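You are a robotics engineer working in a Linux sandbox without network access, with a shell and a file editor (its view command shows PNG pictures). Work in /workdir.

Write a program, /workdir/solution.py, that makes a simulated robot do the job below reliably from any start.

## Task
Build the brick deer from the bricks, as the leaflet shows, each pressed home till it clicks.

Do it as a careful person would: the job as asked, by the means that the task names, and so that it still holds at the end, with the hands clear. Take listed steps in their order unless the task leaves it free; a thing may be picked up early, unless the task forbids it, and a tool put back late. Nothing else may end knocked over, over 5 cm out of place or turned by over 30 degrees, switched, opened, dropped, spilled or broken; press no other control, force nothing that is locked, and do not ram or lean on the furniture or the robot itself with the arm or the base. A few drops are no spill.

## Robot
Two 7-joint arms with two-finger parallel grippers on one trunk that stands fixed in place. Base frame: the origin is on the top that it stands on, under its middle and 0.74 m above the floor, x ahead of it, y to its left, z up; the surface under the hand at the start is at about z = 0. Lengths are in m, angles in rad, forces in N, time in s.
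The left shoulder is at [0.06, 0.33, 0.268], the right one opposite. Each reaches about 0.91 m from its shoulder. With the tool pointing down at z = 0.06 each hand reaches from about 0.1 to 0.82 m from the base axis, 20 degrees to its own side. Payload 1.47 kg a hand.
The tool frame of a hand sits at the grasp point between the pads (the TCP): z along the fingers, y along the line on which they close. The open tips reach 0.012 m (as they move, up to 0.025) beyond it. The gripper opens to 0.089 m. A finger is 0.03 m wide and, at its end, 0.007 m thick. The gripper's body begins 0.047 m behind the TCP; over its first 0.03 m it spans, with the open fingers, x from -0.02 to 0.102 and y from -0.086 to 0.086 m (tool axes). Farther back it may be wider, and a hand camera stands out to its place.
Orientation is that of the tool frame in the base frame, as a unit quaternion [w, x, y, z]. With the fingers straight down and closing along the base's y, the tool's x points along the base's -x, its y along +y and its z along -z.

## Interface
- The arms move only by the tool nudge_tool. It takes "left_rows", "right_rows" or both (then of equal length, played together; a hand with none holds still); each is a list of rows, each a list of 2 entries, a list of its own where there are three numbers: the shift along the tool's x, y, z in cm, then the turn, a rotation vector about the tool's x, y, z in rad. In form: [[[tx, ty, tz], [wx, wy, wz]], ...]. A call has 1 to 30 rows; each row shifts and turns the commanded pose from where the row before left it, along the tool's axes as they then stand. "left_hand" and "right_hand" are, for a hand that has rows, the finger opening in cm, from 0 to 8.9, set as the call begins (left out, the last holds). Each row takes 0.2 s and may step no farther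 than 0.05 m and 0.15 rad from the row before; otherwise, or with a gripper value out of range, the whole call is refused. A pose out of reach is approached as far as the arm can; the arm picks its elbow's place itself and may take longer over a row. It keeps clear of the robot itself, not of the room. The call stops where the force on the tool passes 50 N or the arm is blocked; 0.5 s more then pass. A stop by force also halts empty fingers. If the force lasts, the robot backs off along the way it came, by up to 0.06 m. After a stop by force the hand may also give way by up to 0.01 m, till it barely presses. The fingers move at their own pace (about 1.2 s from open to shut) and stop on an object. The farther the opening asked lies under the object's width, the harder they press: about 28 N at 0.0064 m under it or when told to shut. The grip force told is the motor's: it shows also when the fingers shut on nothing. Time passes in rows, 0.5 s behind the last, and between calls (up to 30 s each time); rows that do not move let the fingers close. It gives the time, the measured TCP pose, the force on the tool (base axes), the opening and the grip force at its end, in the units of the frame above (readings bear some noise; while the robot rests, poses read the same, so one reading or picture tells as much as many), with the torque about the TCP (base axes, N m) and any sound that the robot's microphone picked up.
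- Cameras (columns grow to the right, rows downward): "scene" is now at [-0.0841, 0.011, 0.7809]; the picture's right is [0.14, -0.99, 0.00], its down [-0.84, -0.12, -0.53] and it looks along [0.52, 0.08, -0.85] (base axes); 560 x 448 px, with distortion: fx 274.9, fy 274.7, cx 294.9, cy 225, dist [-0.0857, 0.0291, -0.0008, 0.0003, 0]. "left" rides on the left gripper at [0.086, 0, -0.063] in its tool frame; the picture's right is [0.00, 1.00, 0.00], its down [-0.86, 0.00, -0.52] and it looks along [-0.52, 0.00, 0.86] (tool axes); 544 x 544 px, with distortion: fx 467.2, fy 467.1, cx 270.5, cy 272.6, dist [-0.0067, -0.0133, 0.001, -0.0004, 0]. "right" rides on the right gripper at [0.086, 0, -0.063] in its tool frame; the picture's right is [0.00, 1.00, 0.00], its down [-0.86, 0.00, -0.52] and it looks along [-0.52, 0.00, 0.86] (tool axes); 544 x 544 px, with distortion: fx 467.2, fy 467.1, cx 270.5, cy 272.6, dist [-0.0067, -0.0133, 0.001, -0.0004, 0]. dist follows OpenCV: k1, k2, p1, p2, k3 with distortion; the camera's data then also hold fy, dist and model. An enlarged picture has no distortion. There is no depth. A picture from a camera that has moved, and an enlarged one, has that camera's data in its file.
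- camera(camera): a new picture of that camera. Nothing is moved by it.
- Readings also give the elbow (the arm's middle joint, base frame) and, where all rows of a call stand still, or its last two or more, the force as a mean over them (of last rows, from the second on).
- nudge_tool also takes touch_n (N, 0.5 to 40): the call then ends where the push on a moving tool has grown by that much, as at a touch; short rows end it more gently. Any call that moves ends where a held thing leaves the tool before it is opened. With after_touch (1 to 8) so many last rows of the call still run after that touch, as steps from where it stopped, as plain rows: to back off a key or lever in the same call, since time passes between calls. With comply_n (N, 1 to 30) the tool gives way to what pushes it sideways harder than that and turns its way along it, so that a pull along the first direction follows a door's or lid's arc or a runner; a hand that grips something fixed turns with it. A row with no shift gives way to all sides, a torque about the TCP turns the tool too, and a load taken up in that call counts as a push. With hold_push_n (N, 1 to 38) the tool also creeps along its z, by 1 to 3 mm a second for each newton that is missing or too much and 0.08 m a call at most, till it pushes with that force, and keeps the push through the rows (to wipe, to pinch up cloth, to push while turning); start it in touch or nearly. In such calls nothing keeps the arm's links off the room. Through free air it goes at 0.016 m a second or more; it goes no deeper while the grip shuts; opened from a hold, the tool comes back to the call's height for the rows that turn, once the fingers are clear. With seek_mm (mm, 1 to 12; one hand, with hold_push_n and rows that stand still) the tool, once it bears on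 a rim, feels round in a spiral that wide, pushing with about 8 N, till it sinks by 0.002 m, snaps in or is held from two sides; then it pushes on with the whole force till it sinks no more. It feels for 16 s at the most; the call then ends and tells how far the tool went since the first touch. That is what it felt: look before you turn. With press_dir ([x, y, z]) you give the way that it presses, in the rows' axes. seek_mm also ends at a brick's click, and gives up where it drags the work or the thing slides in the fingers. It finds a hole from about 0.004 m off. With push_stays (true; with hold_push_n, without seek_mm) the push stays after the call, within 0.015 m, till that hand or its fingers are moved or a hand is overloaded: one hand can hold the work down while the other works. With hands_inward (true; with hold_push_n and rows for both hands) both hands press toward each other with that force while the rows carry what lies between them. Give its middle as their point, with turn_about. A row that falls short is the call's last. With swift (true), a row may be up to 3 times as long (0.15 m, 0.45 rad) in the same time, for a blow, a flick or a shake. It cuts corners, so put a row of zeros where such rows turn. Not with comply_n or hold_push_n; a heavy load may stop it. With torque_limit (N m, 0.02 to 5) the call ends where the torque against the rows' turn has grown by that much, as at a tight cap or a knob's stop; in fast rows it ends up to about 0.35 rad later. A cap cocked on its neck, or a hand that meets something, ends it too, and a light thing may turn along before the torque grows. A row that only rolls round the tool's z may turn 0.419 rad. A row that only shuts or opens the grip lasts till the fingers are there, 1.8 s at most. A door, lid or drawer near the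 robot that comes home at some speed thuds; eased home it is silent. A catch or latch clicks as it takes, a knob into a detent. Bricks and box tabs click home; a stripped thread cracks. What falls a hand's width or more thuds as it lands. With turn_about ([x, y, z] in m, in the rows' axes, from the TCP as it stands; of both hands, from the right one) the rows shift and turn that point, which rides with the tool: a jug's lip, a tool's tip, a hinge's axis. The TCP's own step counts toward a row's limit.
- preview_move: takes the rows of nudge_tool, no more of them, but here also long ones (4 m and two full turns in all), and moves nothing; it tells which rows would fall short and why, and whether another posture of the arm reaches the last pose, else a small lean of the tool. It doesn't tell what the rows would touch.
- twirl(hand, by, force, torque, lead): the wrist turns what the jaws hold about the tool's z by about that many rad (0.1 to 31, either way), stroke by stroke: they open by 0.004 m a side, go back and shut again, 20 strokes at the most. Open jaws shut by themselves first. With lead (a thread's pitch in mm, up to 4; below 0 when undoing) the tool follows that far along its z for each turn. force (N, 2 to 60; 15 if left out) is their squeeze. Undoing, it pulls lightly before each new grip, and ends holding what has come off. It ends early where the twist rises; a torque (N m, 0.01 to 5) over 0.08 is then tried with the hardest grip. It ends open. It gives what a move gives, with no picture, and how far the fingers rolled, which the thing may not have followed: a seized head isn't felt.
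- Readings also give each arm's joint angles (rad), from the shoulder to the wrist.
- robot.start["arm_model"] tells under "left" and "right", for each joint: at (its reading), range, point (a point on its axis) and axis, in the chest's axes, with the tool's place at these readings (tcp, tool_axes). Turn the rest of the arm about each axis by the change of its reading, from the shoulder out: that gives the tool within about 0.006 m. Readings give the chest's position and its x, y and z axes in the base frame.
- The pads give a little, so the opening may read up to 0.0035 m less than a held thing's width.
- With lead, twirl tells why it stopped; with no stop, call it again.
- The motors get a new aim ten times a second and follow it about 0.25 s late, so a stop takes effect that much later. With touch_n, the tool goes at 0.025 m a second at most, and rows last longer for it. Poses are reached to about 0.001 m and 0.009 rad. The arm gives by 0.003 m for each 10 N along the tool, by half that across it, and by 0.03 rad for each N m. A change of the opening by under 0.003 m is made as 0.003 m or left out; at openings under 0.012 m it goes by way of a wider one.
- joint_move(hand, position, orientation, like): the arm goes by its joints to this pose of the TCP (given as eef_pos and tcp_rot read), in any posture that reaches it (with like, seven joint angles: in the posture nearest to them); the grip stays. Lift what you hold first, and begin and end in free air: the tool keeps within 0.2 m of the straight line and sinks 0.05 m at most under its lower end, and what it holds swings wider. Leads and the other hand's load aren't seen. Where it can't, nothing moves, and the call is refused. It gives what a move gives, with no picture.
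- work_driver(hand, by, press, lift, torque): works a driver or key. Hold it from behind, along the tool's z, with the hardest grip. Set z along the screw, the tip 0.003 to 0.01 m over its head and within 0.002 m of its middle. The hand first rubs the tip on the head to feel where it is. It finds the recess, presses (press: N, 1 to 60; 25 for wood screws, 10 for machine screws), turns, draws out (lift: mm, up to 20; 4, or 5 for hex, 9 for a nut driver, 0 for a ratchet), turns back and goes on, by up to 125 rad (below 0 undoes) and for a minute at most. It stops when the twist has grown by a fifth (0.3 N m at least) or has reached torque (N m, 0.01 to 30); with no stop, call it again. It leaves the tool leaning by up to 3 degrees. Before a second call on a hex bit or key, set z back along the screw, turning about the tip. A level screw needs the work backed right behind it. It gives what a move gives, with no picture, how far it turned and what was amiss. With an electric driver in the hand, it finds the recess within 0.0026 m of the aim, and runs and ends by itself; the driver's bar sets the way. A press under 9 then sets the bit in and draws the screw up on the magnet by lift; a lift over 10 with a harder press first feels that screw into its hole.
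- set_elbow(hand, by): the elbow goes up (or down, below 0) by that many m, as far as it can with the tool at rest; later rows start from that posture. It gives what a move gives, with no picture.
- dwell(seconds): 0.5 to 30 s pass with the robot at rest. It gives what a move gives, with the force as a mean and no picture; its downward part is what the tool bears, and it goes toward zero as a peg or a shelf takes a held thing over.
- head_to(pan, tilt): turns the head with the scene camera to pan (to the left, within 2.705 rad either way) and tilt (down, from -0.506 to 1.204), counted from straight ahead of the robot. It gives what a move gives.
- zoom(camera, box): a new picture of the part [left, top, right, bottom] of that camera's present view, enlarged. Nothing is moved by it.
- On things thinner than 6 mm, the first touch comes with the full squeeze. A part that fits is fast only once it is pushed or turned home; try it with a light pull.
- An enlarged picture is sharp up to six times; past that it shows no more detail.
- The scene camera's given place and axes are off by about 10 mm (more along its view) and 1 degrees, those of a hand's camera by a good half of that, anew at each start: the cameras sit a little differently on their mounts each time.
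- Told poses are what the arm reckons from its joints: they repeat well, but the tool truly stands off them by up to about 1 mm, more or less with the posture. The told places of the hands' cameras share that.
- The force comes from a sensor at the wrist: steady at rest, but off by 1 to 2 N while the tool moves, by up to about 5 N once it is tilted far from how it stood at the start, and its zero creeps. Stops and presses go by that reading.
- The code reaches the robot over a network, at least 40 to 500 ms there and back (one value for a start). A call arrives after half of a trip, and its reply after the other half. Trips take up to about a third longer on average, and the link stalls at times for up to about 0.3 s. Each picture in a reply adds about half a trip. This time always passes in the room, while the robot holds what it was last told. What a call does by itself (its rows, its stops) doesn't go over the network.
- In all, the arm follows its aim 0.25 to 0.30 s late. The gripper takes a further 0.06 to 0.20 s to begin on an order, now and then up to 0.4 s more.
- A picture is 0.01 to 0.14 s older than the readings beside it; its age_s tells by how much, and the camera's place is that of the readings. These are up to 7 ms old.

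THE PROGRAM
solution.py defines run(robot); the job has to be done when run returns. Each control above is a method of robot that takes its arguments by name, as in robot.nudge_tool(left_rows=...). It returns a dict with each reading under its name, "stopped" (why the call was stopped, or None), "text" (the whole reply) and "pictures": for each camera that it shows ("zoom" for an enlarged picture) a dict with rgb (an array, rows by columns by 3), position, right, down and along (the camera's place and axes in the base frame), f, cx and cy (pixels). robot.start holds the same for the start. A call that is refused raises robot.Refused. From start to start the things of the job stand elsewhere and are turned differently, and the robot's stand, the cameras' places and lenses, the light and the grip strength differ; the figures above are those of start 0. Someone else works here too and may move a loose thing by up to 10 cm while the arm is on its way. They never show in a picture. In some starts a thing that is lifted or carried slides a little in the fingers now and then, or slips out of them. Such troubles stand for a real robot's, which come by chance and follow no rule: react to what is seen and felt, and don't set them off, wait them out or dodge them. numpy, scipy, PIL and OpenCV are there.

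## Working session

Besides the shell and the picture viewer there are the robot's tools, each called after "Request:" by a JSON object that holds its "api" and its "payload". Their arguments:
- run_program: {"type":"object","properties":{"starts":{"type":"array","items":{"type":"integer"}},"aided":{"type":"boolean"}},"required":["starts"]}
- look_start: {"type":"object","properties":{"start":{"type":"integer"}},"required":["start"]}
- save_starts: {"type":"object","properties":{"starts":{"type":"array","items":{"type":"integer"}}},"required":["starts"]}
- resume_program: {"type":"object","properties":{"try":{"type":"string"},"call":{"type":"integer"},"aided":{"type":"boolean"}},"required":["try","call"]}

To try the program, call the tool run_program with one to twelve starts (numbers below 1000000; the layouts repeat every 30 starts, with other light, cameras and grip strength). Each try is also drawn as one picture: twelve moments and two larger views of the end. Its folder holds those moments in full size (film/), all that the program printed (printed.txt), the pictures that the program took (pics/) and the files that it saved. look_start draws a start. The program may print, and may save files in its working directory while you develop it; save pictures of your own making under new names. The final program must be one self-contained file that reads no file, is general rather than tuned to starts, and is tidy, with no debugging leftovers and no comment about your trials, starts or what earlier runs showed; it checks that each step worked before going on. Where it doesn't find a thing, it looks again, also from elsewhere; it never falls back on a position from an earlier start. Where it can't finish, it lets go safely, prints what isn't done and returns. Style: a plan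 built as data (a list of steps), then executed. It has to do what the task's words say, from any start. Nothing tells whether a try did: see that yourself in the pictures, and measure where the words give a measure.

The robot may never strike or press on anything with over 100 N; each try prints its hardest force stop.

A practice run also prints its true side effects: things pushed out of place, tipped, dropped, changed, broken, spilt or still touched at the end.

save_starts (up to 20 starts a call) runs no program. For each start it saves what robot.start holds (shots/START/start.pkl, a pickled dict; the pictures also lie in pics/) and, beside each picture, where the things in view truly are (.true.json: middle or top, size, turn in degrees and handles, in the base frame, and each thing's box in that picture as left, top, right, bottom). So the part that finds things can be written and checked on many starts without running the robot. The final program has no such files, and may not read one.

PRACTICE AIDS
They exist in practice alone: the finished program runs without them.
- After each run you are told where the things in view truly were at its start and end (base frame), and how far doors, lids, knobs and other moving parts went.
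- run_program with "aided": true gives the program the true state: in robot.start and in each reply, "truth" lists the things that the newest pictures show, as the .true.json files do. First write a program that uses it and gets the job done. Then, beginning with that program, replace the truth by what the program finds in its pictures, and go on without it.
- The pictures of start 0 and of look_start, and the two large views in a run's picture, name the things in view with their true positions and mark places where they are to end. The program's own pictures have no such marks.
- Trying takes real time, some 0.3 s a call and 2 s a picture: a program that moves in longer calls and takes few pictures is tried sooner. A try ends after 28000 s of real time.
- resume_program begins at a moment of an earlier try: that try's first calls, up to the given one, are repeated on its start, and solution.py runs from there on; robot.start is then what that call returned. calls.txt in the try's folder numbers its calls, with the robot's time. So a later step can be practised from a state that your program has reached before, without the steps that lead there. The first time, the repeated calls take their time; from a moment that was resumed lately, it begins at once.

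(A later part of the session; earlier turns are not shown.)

View /tmp/m0.png

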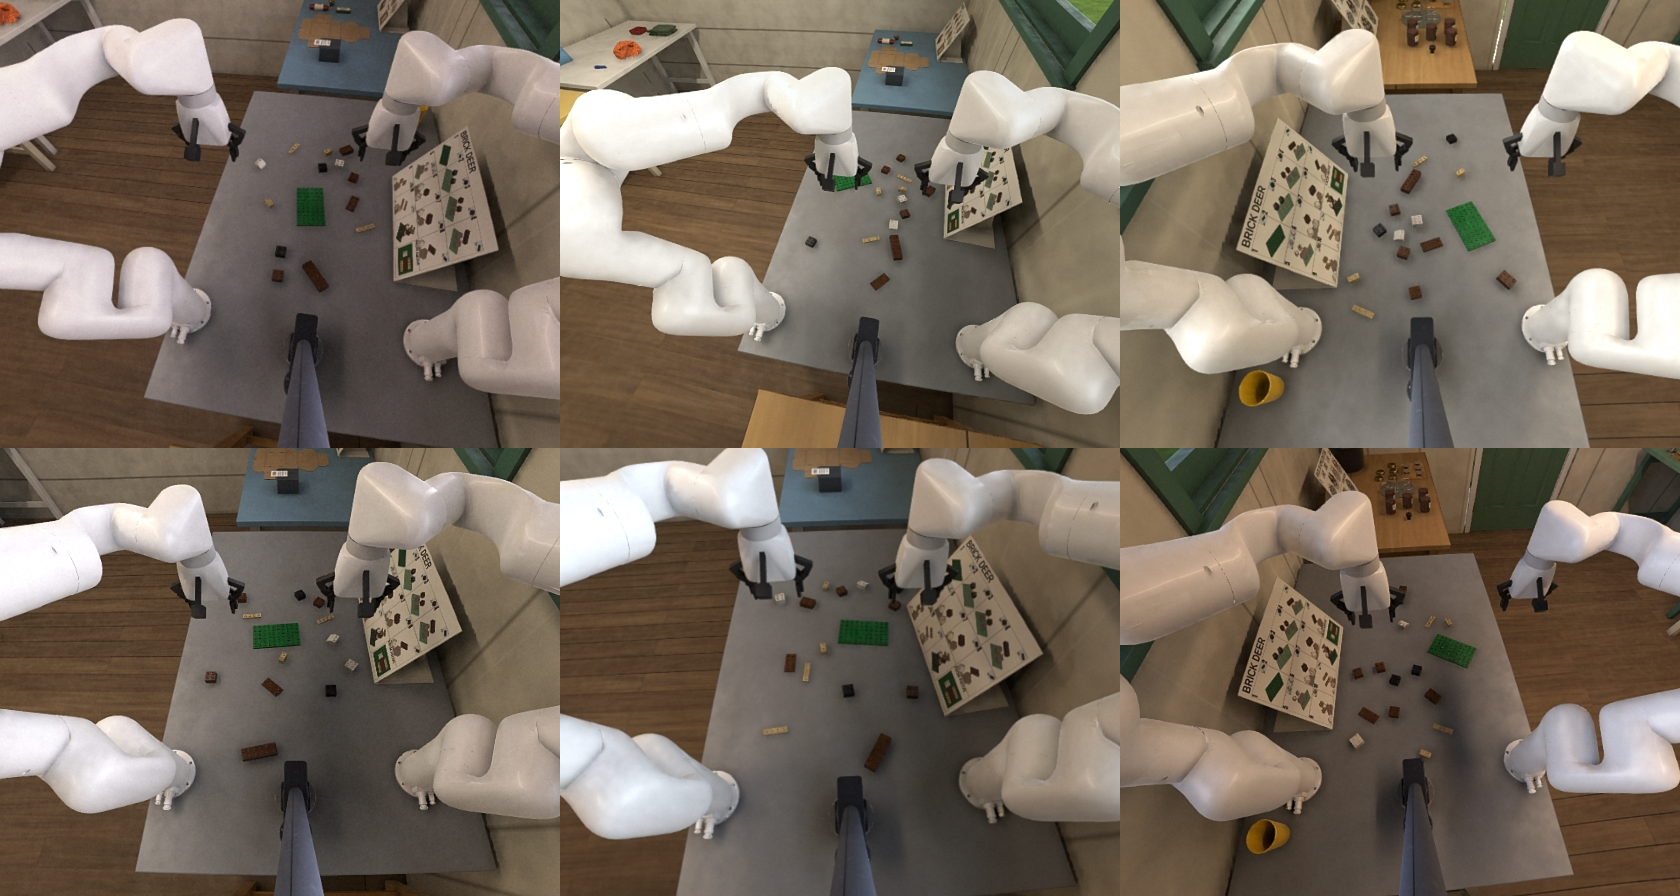

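View /tmp/m6.png

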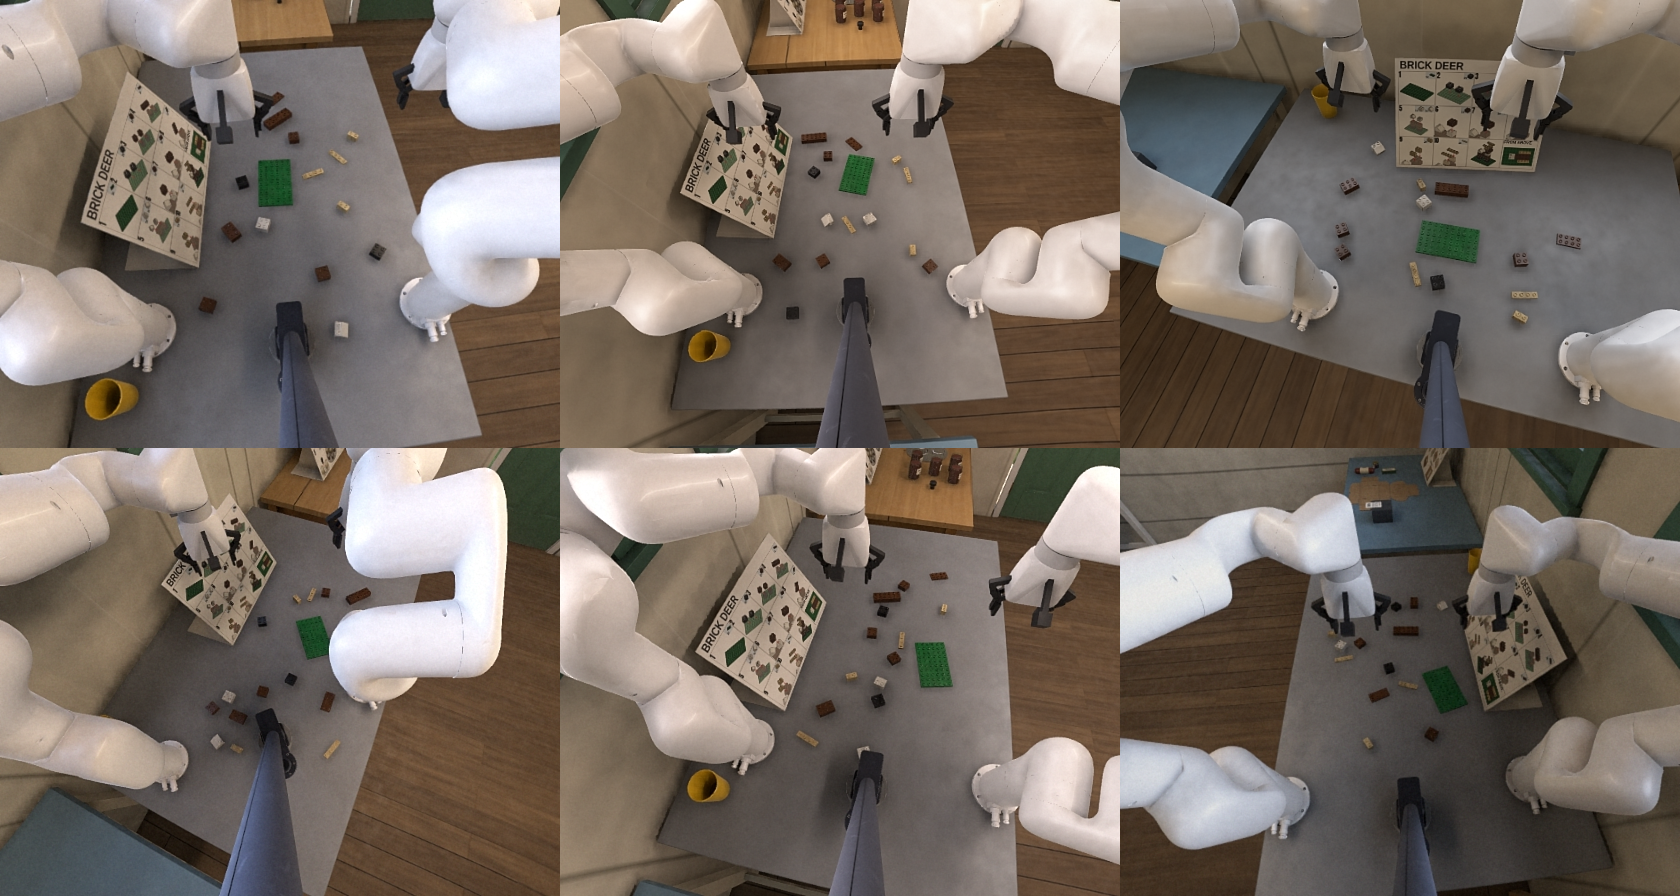

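View /tmp/m12.png

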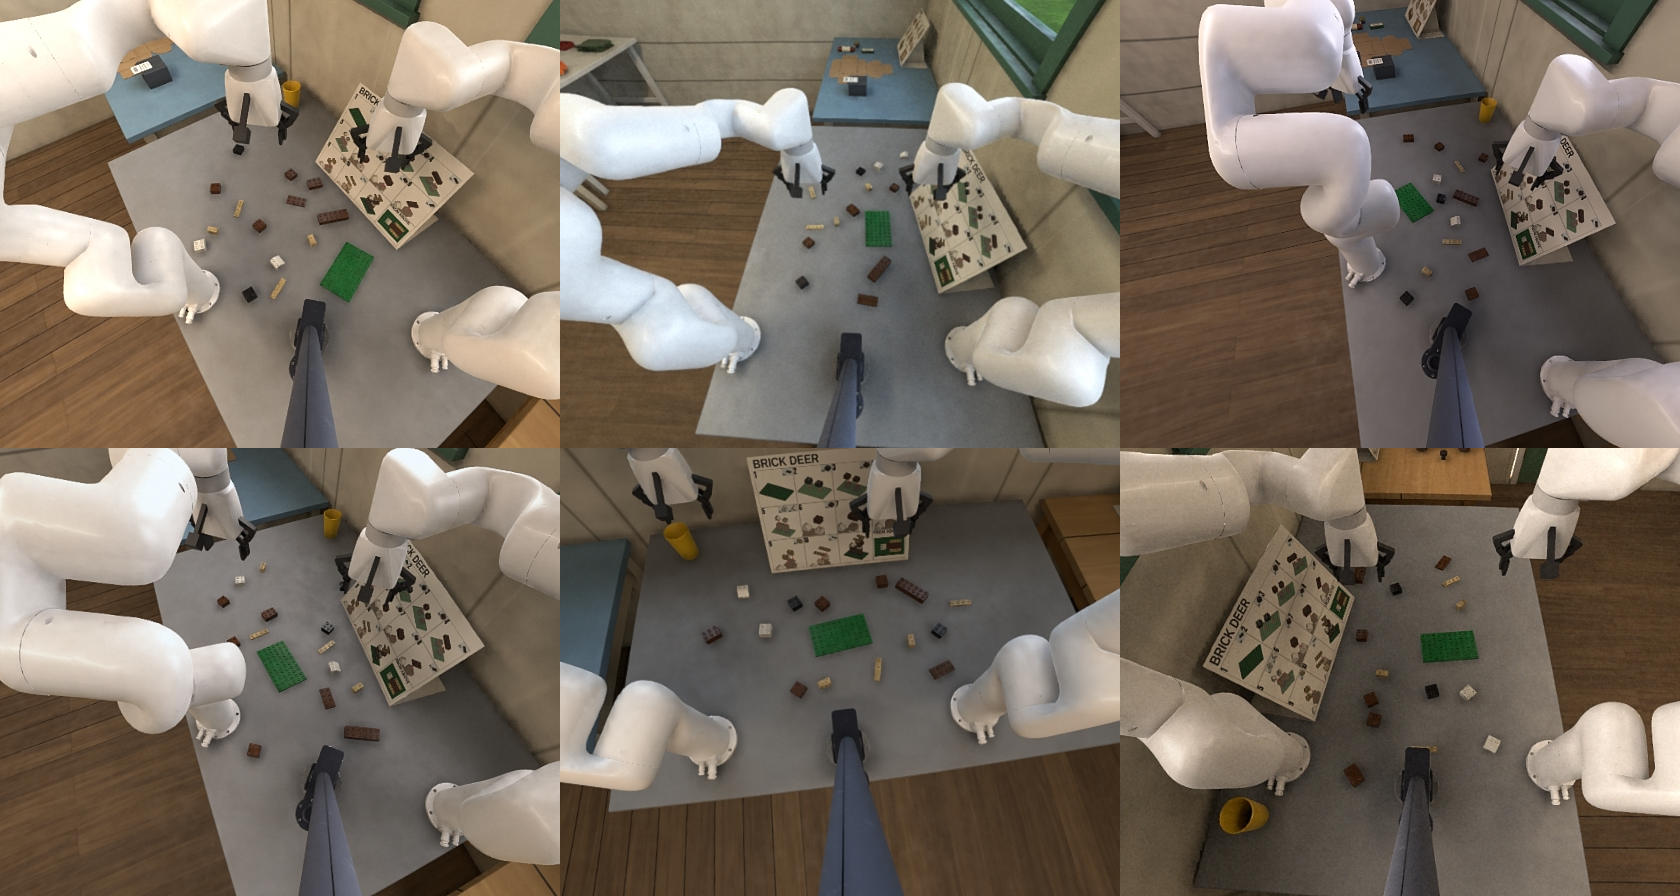

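```bash
cd /workdir; cat > solution.py <<'E'
import numpy as np, cv2
def run(robot):
    r=robot.head_to(pan=-0.55,tilt=0.85)
    print(r['text'])
    r=robot.camera(camera='scene')
    print(r['text'])
    p=r['pictures']['scene']
    def proj(P):
        d=np.array(P)-p['position']
        return p['cx']+p['f']*d@p['right']/(d@p['along']),p['cy']+p['f']*d@p['down']/(d@p['along'])
    u,v=proj([0.434,-0.35,0.133])
    r=robot.zoom(camera='scene',box=[int(u-110),int(v-110),int(u+110),int(v+110)])
    print(r['text'])
    print({k:(v if k!='rgb' else v.shape) for k,v in r['pictures']['zoom'].items()})
    for du in (-1,0):
        for dv in (-1,0):
            r=robot.zoom(camera='scene',box=[int(u+du*90),int(v+dv*90),int(u+du*90+90),int(v+dv*90+90)])
E
```

```text
(no output)
```

Request:
{"api": "run_program", "payload": {"starts": [0], "aided": true}}

```text
start 0: the program ran to its end; ended at 5 s after 7 calls; force stops 0; side effects: none; picture: runs/004_start0/film.png
truly, at the start (base frame, m): green base plate middle [0.468, 0.031, 0.005], turned 8.0 degrees; black two-by-two brick middle [0.276, 0.102, 0.012], turned -90.0 degrees; black two-by-two brick middle [0.648, 0.003, 0.012], turned 15.0 degrees; brown two-by-two brick middle [0.197, 0.099, 0.012], turned -179.0 degrees; brown two-by-two brick middle [0.838, -0.197, 0.012], turned 128.0 degrees; brown two-by-six brick middle [0.212, -0.011, 0.012], turned 40.0 degrees; white two-by-two sloped brick middle [0.635, 0.242, 0.012], turned -117.0 degrees; white two-by-two brick middle [0.675, -0.059, 0.012], turned -5.0 degrees; brown two-by-two brick middle [0.614, -0.115, 0.012], turned -20.0 degrees; brown two-by-three brick middle [0.757, -0.084, 0.012], turned -57.0 degrees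; brown two-by-four building plate middle [0.5, -0.116, 0.005], turned -19.0 degrees; beige one-by-two brick middle [0.735, -0.012, 0.012], turned -51.0 degrees; beige one-by-two brick middle [0.455, 0.172, 0.012], turned 44.0 degrees; beige one-by-four building plate middle [0.403, -0.161, 0.005], turned 116.0 degrees; beige one-by-four building plate middle [0.743, 0.126, 0.005], turned -24.0 degrees; leaflet middle [0.434, -0.35, 0.133], turned 178.0 degrees
truly, at the end (base frame, m): green base plate middle [0.468, 0.031, 0.005], turned 8.0 degrees; black two-by-two brick middle [0.276, 0.102, 0.012], turned -90.0 degrees; black two-by-two brick middle [0.648, 0.003, 0.012], turned 15.0 degrees; brown two-by-two brick middle [0.197, 0.099, 0.012], turned -179.0 degrees; brown two-by-two brick middle [0.838, -0.197, 0.012], turned 128.0 degrees; brown two-by-six brick middle [0.212, -0.011, 0.012], turned 40.0 degrees; white two-by-two sloped brick middle [0.635, 0.242, 0.012], turned -117.0 degrees; white two-by-two brick middle [0.675, -0.059, 0.012], turned -5.0 degrees; brown two-by-two brick middle [0.614, -0.115, 0.012], turned -20.0 degrees; brown two-by-three brick middle [0.757, -0.084, 0.012], turned -57.0 degrees; brown two-by-four building plate middle [0.5, -0.116, 0.005], turned -19.0 degrees; beige one-by-two brick middle [0.735, -0.012, 0.012], turned -51.0 degrees; beige one-by-two brick middle [0.455, 0.172, 0.012], turned 44.0 degrees; beige one-by-four building plate middle [0.403, -0.161, 0.005], turned 116.0 degrees; beige one-by-four building plate middle [0.743, 0.126, 0.005], turned -24.0 degrees; leaflet middle [0.434, -0.35, 0.133], turned 178.0 degrees
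time: 1.7
left_eef_pos: [0.3754, 0.2695, 0.3092]
left_tcp_rot: [0.0, 0.001, 1.0, 0.0]
left_wrist_force: [-0.1, -0.1, 0.1]
left_ft_torque: [0.02, -0.02, 0.0]
left_gripper_width: 0.0889
left_grip_force: 0.1
left_joint angles: [1.204, -0.787, -0.703, 2.276, -0.476, 1.524, -2.456]
left_elbow: [0.0268, 0.5101, 0.5029]
right_eef_pos: [0.4417, -0.1377, 0.2886]
right_tcp_rot: [0.0, 0.0, 1.0, 0.0]
right_wrist_force: [0.0, -0.1, -0.2]
right_ft_torque: [0.02, 0.0, 0.0]
right_gripper_width: 0.0889
right_grip_force: 0.1
right_joint angles: [1.456, -0.286, -0.88, 2.046, -0.229, 1.288, -2.482]
right_elbow: [0.0939, -0.3849, 0.5588]
chest position: [-0.0001, -0.0, 0.2682]
chest axes: [[1.0, 0.0, 0.0], [0.0, 1.0, 0.0], [0.0, 0.0, 1.0]]
head pan, tilt: [-0.55, 0.852]
taken
1.97 times; it has an f, cx and cy of its own
{'position': array([-0.0849, -0.046 ,  0.7944]), 'right': array([-0.5224, -0.8527,  0.    ]), 'down': array([-0.6413,  0.3929, -0.659 ]), 'along': array([ 0.562 , -0.3443, -0.7521]), 'f': 541.5, 'cx': 288.1, 'cy': 234.7, 'age_s': 0.107, 'rgb': (445, 560, 3)}
```

```bash
cd /workdir; ls -R runs/004_start0; cat runs/004_start0/calls.txt
```

```text
runs/004_start0:
calls.txt
film
film.png
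pics
printed.txt
solution.py

runs/004_start0/film:
00_0s.png
01_0s.png
02_0s.png
03_2s.png
04_2s.png
05_2s.png
06_2s.png
07_2s.png
08_2s.png
09_5s.png
10_5s.png
11_5s.png

runs/004_start0/pics:
000_left.json
000_left.png
000_right.json
000_right.png
000_scene.json
000_scene.png
002_scene.json
002_scene.png
003_zoom.json
003_zoom.png
004_zoom.json
004_zoom.png
005_zoom.json
005_zoom.png
006_zoom.json
006_zoom.png
007_zoom.json
007_zoom.png
1 1.7 s head_to
2 2.0 s camera
3 2.5 s zoom
4 3.0 s zoom
5 3.5 s zoom
6 4.0 s zoom
7 4.5 s zoom
```

View /workdir/runs/004_start0/pics/003_zoom.png

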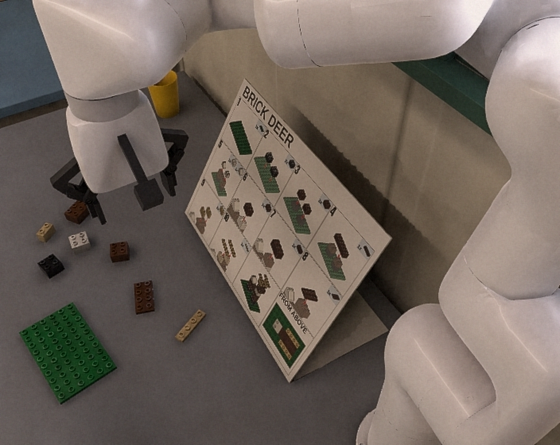

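View /workdir/runs/004_start0/film.png

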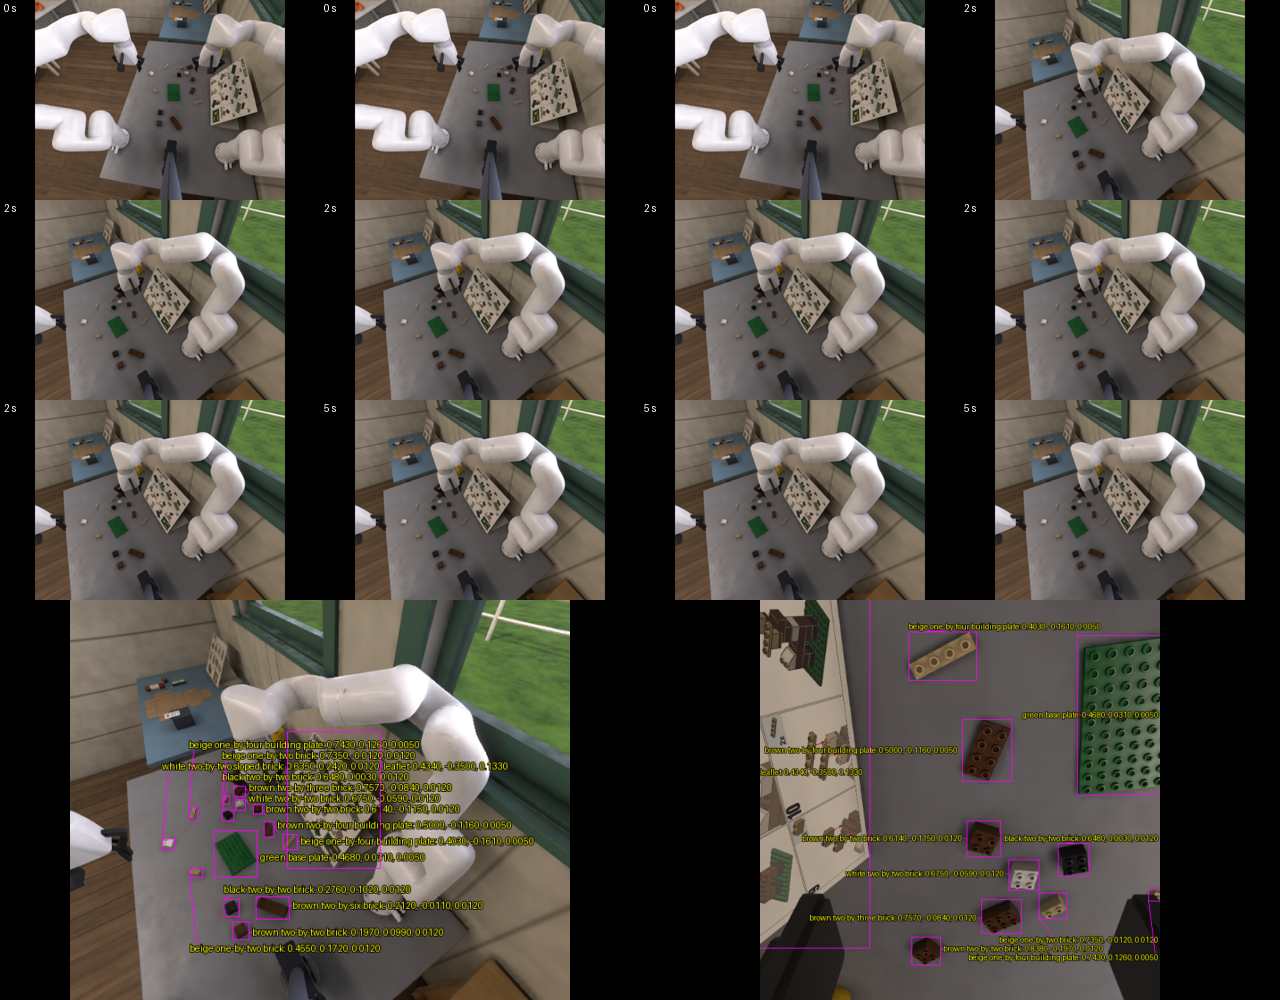

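```bash
cd /workdir; cat > solution.py <<'E'
import numpy as np, cv2
from scipy.spatial.transform import Rotation as Ro
def pose(r,h):
    q=r[h+'_tcp_rot']; return np.array(r[h+'_eef_pos']),Ro.from_quat([q[1],q[2],q[3],q[0]]).as_matrix()
def go(robot,r,h,p,R):
    p0,R0=pose(r,h)
    w=Ro.from_matrix(R0.T@R).as_rotvec()
    n=int(max(np.linalg.norm(p-p0)/0.045,np.linalg.norm(w)/0.14))+1
    rows=[];Rc=R0
    for i in range(n):
        rows.append([list(Rc.T@(p-p0)/n*100),list(w/n)])
        Rc=Rc@Ro.from_rotvec(w/n).as_matrix()
    return robot.nudge_tool(**{h+'_rows':rows})
def run(robot):
    r=robot.start
    R0=np.diag([-1.,1,-1])
    R=Ro.from_euler('x',-0.5).as_matrix()@Ro.from_euler('z',-np.pi/2).as_matrix()@R0
    print(R)
    r=go(robot,r,'right',np.array([0.434,-0.03,0.36]),R)
    print(r['text'], r.keys(), r['pictures'].keys())
    r=robot.camera(camera='right')
    p=r['pictures']['right']
    print(p['position'],p['along'])
    for v in range(3):
        for u in range(4):
            r=robot.zoom(camera='right',box=[40+u*110,110+v*110,40+u*110+135,110+v*110+135])
E
```

```text
(no output)
```

Request:
{"api": "run_program", "payload": {"starts": [0], "aided": true}}

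```text
start 0: the program ran to its end; ended at 10 s after 14 calls; force stops 0; side effects: none; picture: runs/005_start0/film.png
truly, at the start (base frame, m): green base plate middle [0.468, 0.031, 0.005], turned 8.0 degrees; black two-by-two brick middle [0.276, 0.102, 0.012], turned -90.0 degrees; black two-by-two brick middle [0.648, 0.003, 0.012], turned 15.0 degrees; brown two-by-two brick middle [0.197, 0.099, 0.012], turned -179.0 degrees; brown two-by-two brick middle [0.838, -0.197, 0.012], turned 128.0 degrees; brown two-by-six brick middle [0.212, -0.011, 0.012], turned 40.0 degrees; white two-by-two sloped brick middle [0.635, 0.242, 0.012], turned -117.0 degrees; white two-by-two brick middle [0.675, -0.059, 0.012], turned -5.0 degrees; brown two-by-two brick middle [0.614, -0.115, 0.012], turned -20.0 degrees; brown two-by-three brick middle [0.757, -0.084, 0.012], turned -57.0 degrees; brown two-by-four building plate middle [0.5, -0.116, 0.005], turned -19.0 degrees; beige one-by-two brick middle [0.735, -0.012, 0.012], turned -51.0 degrees; beige one-by-two brick middle [0.455, 0.172, 0.012], turned 44.0 degrees; beige one-by-four building plate middle [0.403, -0.161, 0.005], turned 116.0 degrees; beige one-by-four building plate middle [0.743, 0.126, 0.005], turned -24.0 degrees; leaflet middle [0.434, -0.35, 0.133], turned 178.0 degrees
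truly, at the end (base frame, m): green base plate middle [0.468, 0.031, 0.005], turned 8.0 degrees; black two-by-two brick middle [0.276, 0.102, 0.012], turned -90.0 degrees; black two-by-two brick middle [0.648, 0.003, 0.012], turned 15.0 degrees; brown two-by-two brick middle [0.197, 0.099, 0.012], turned -179.0 degrees; brown two-by-two brick middle [0.838, -0.197, 0.012], turned 128.0 degrees; brown two-by-six brick middle [0.212, -0.011, 0.012], turned 40.0 degrees; white two-by-two sloped brick middle [0.635, 0.242, 0.012], turned -117.0 degrees; white two-by-two brick middle [0.675, -0.059, 0.012], turned -5.0 degrees; brown two-by-two brick middle [0.614, -0.115, 0.012], turned -20.0 degrees; brown two-by-three brick middle [0.757, -0.084, 0.012], turned -57.0 degrees; brown two-by-four building plate middle [0.5, -0.116, 0.005], turned -19.0 degrees; beige one-by-two brick middle [0.735, -0.012, 0.012], turned -51.0 degrees; beige one-by-two brick middle [0.455, 0.172, 0.012], turned 44.0 degrees; beige one-by-four building plate middle [0.403, -0.161, 0.005], turned 116.0 degrees; beige one-by-four building plate middle [0.743, 0.126, 0.005], turned -24.0 degrees; leaflet middle [0.434, -0.35, 0.133], turned 178.0 degrees
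[[-2.22044605e-16  1.00000000e+00  0.00000000e+00]
 [ 8.77582562e-01  1.94862473e-16 -4.79425539e-01]
 [-4.79425539e-01 -1.06453854e-16 -8.77582562e-01]]
time: 3.3
left_eef_pos: [0.3754, 0.2695, 0.3092]
left_tcp_rot: [0.0, 0.001, 1.0, 0.0]
left_wrist_force: [0.0, 0.0, 0.1]
left_ft_torque: [0.01, 0.0, 0.0]
left_gripper_width: 0.0889
left_grip_force: 0.1
left_joint angles: [1.204, -0.787, -0.703, 2.276, -0.476, 1.524, -2.456]
left_elbow: [0.0268, 0.5101, 0.5029]
right_eef_pos: [0.4344, -0.0303, 0.3603]
right_tcp_rot: [0.176, 0.685, 0.685, -0.176]
right_wrist_force: [-0.4, -0.2, -0.4]
right_ft_torque: [-0.02, -0.06, 0.03]
right_gripper_width: 0.0889
right_grip_force: 0.0
right_joint angles: [1.367, 0.412, -0.714, 1.243, -0.133, 1.894, -0.939]
right_elbow: [0.1251, -0.186, 0.5209]
right joints allow a turn about the tool's z of: [4.712, -2.269]
chest position: [-0.0001, -0.0, 0.2682]
chest axes: [[1.0, 0.0, 0.0], [0.0, 1.0, 0.0], [0.0, 0.0, 1.0]]
head pan, tilt: [0.143, 1.014] dict_keys(['stopped', 'text', 'time', 'left_eef_pos', 'left_tcp_rot', 'left_wrist_force', 'left_ft_torque', 'left_gripper_width', 'left_grip_force', 'left_joint angles', 'left_elbow', 'right_eef_pos', 'right_tcp_rot', 'right_wrist_force', 'right_ft_torque', 'right_gripper_width', 'right_grip_force', 'right_joint angles', 'right_elbow', "right joints allow a turn about the tool's z of", 'chest position', 'chest axes', 'head pan, tilt', 'truth', 'pictures']) dict_keys([])
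[0.435  0.0771 0.3746] [ 0.0024 -0.8652 -0.5014]
```

```bash
cd /workdir; ls runs/005_start0/pics; python3 -c "
import cv2,numpy as np
a=cv2.imread('runs/005_start0/pics/002_right.png')
cv2.imwrite('/tmp/a.png',cv2.resize(a[::-1,::-1],None,fx=2,fy=2))
"
```

```text
000_left.json
000_left.png
000_right.json
000_right.png
000_scene.json
000_scene.png
002_right.json
002_right.png
003_zoom.json
003_zoom.png
004_zoom.json
004_zoom.png
005_zoom.json
005_zoom.png
007_zoom.json
007_zoom.png
008_zoom.json
008_zoom.png
009_zoom.json
009_zoom.png
010_zoom.json
010_zoom.png
011_zoom.json
011_zoom.png
012_zoom.json
012_zoom.png
013_zoom.json
013_zoom.png
014_zoom.json
014_zoom.png
015_zoom.json
015_zoom.png
```

View /tmp/a.png

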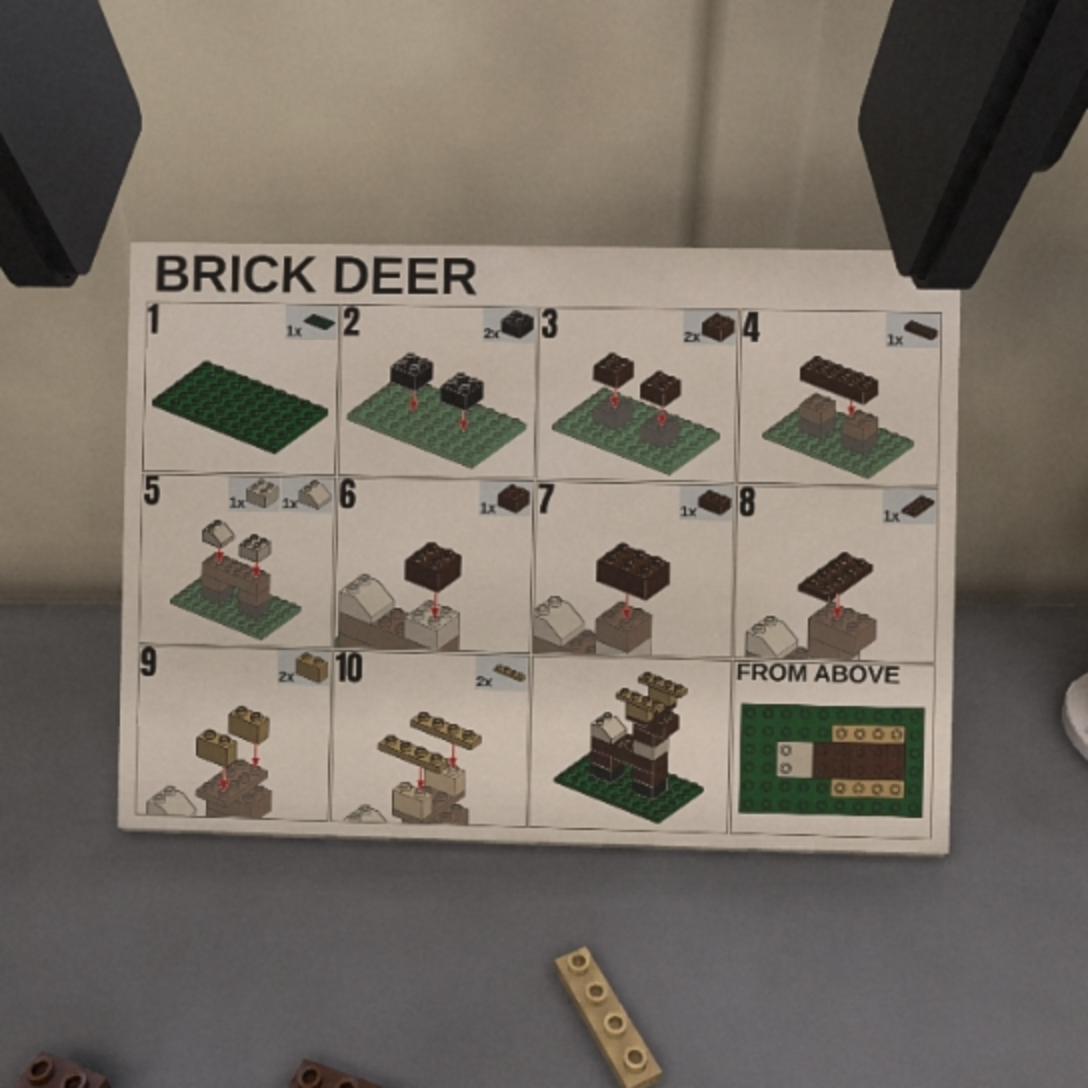

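```bash
cd /workdir; python3 - <<'E'
s=open('solution.py').read()
i=s.index("    for v in range(3)")
s=s[:i]+'''    for v in range(3):
        for u in range(4):
            cx=544-(240+u*198)/2; cy=544-(390+v*173+u*4)/2
            r=robot.zoom(camera='right',box=[int(cx-52),int(cy-52),int(cx+52),int(cy+52)])
            cv2.imwrite(f'panel{v*4+u:02d}.png',r['pictures']['zoom']['rgb'][::-1,::-1,::-1])
'''
open('solution.py','w').write(s)
E
```

```text
(no output)
```

Request:
{"api": "run_program", "payload": {"starts": [0], "aided": true}}

```text
start 0: the program ran to its end; ended at 10 s after 14 calls; force stops 0; side effects: none; picture: runs/006_start0/film.png
truly, at the start (base frame, m): green base plate middle [0.468, 0.031, 0.005], turned 8.0 degrees; black two-by-two brick middle [0.276, 0.102, 0.012], turned -90.0 degrees; black two-by-two brick middle [0.648, 0.003, 0.012], turned 15.0 degrees; brown two-by-two brick middle [0.197, 0.099, 0.012], turned -179.0 degrees; brown two-by-two brick middle [0.838, -0.197, 0.012], turned 128.0 degrees; brown two-by-six brick middle [0.212, -0.011, 0.012], turned 40.0 degrees; white two-by-two sloped brick middle [0.635, 0.242, 0.012], turned -117.0 degrees; white two-by-two brick middle [0.675, -0.059, 0.012], turned -5.0 degrees; brown two-by-two brick middle [0.614, -0.115, 0.012], turned -20.0 degrees; brown two-by-three brick middle [0.757, -0.084, 0.012], turned -57.0 degrees; brown two-by-four building plate middle [0.5, -0.116, 0.005], turned -19.0 degrees; beige one-by-two brick middle [0.735, -0.012, 0.012], turned -51.0 degrees; beige one-by-two brick middle [0.455, 0.172, 0.012], turned 44.0 degrees; beige one-by-four building plate middle [0.403, -0.161, 0.005], turned 116.0 degrees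; beige one-by-four building plate middle [0.743, 0.126, 0.005], turned -24.0 degrees; leaflet middle [0.434, -0.35, 0.133], turned 178.0 degrees
truly, at the end (base frame, m): green base plate middle [0.468, 0.031, 0.005], turned 8.0 degrees; black two-by-two brick middle [0.276, 0.102, 0.012], turned -90.0 degrees; black two-by-two brick middle [0.648, 0.003, 0.012], turned 15.0 degrees; brown two-by-two brick middle [0.197, 0.099, 0.012], turned -179.0 degrees; brown two-by-two brick middle [0.838, -0.197, 0.012], turned 128.0 degrees; brown two-by-six brick middle [0.212, -0.011, 0.012], turned 40.0 degrees; white two-by-two sloped brick middle [0.635, 0.242, 0.012], turned -117.0 degrees; white two-by-two brick middle [0.675, -0.059, 0.012], turned -5.0 degrees; brown two-by-two brick middle [0.614, -0.115, 0.012], turned -20.0 degrees; brown two-by-three brick middle [0.757, -0.084, 0.012], turned -57.0 degrees; brown two-by-four building plate middle [0.5, -0.116, 0.005], turned -19.0 degrees; beige one-by-two brick middle [0.735, -0.012, 0.012], turned -51.0 degrees; beige one-by-two brick middle [0.455, 0.172, 0.012], turned 44.0 degrees; beige one-by-four building plate middle [0.403, -0.161, 0.005], turned 116.0 degrees; beige one-by-four building plate middle [0.743, 0.126, 0.005], turned -24.0 degrees; leaflet middle [0.434, -0.35, 0.133], turned 178.0 degrees
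[[-2.22044605e-16  1.00000000e+00  0.00000000e+00]
 [ 8.77582562e-01  1.94862473e-16 -4.79425539e-01]
 [-4.79425539e-01 -1.06453854e-16 -8.77582562e-01]]
time: 3.3
left_eef_pos: [0.3754, 0.2695, 0.3092]
left_tcp_rot: [0.0, 0.001, 1.0, 0.0]
left_wrist_force: [0.0, 0.0, 0.1]
left_ft_torque: [0.01, 0.0, 0.0]
left_gripper_width: 0.0889
left_grip_force: 0.1
left_joint angles: [1.204, -0.787, -0.703, 2.276, -0.476, 1.524, -2.456]
left_elbow: [0.0268, 0.5101, 0.5029]
right_eef_pos: [0.4344, -0.0303, 0.3603]
right_tcp_rot: [0.176, 0.685, 0.685, -0.176]
right_wrist_force: [-0.4, -0.2, -0.4]
right_ft_torque: [-0.02, -0.06, 0.03]
right_gripper_width: 0.0889
right_grip_force: 0.0
right_joint angles: [1.367, 0.412, -0.714, 1.243, -0.133, 1.894, -0.939]
right_elbow: [0.1251, -0.186, 0.5209]
right joints allow a turn about the tool's z of: [4.712, -2.269]
chest position: [-0.0001, -0.0, 0.2682]
chest axes: [[1.0, 0.0, 0.0], [0.0, 1.0, 0.0], [0.0, 0.0, 1.0]]
head pan, tilt: [0.143, 1.014] dict_keys(['stopped', 'text', 'time', 'left_eef_pos', 'left_tcp_rot', 'left_wrist_force', 'left_ft_torque', 'left_gripper_width', 'left_grip_force', 'left_joint angles', 'left_elbow', 'right_eef_pos', 'right_tcp_rot', 'right_wrist_force', 'right_ft_torque', 'right_gripper_width', 'right_grip_force', 'right_joint angles', 'right_elbow', "right joints allow a turn about the tool's z of", 'chest position', 'chest axes', 'head pan, tilt', 'truth', 'pictures']) dict_keys([])
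[0.435  0.0771 0.3746] [ 0.0024 -0.8652 -0.5014]
```

```bash
cd /workdir; ls runs/006_start0; python3 -c "
import cv2,numpy as np,glob
f=sorted(glob.glob('runs/006_start0/**/panel*.png',recursive=True))
im=[cv2.convertScaleAbs(cv2.imread(x),alpha=1.5) for x in f]
cv2.imwrite('/tmp/a.png',np.vstack([np.hstack(im[1:4]),np.hstack(im[4:7])]))
cv2.imwrite('/tmp/b.png',np.vstack([np.hstack(im[7:10]),np.hstack(im[10:12]+im[:1])]))
"
```

```text
calls.txt
film
film.png
panel00.png
panel01.png
panel02.png
panel03.png
panel04.png
panel05.png
panel06.png
panel07.png
panel08.png
panel09.png
panel10.png
panel11.png
pics
printed.txt
solution.py
```

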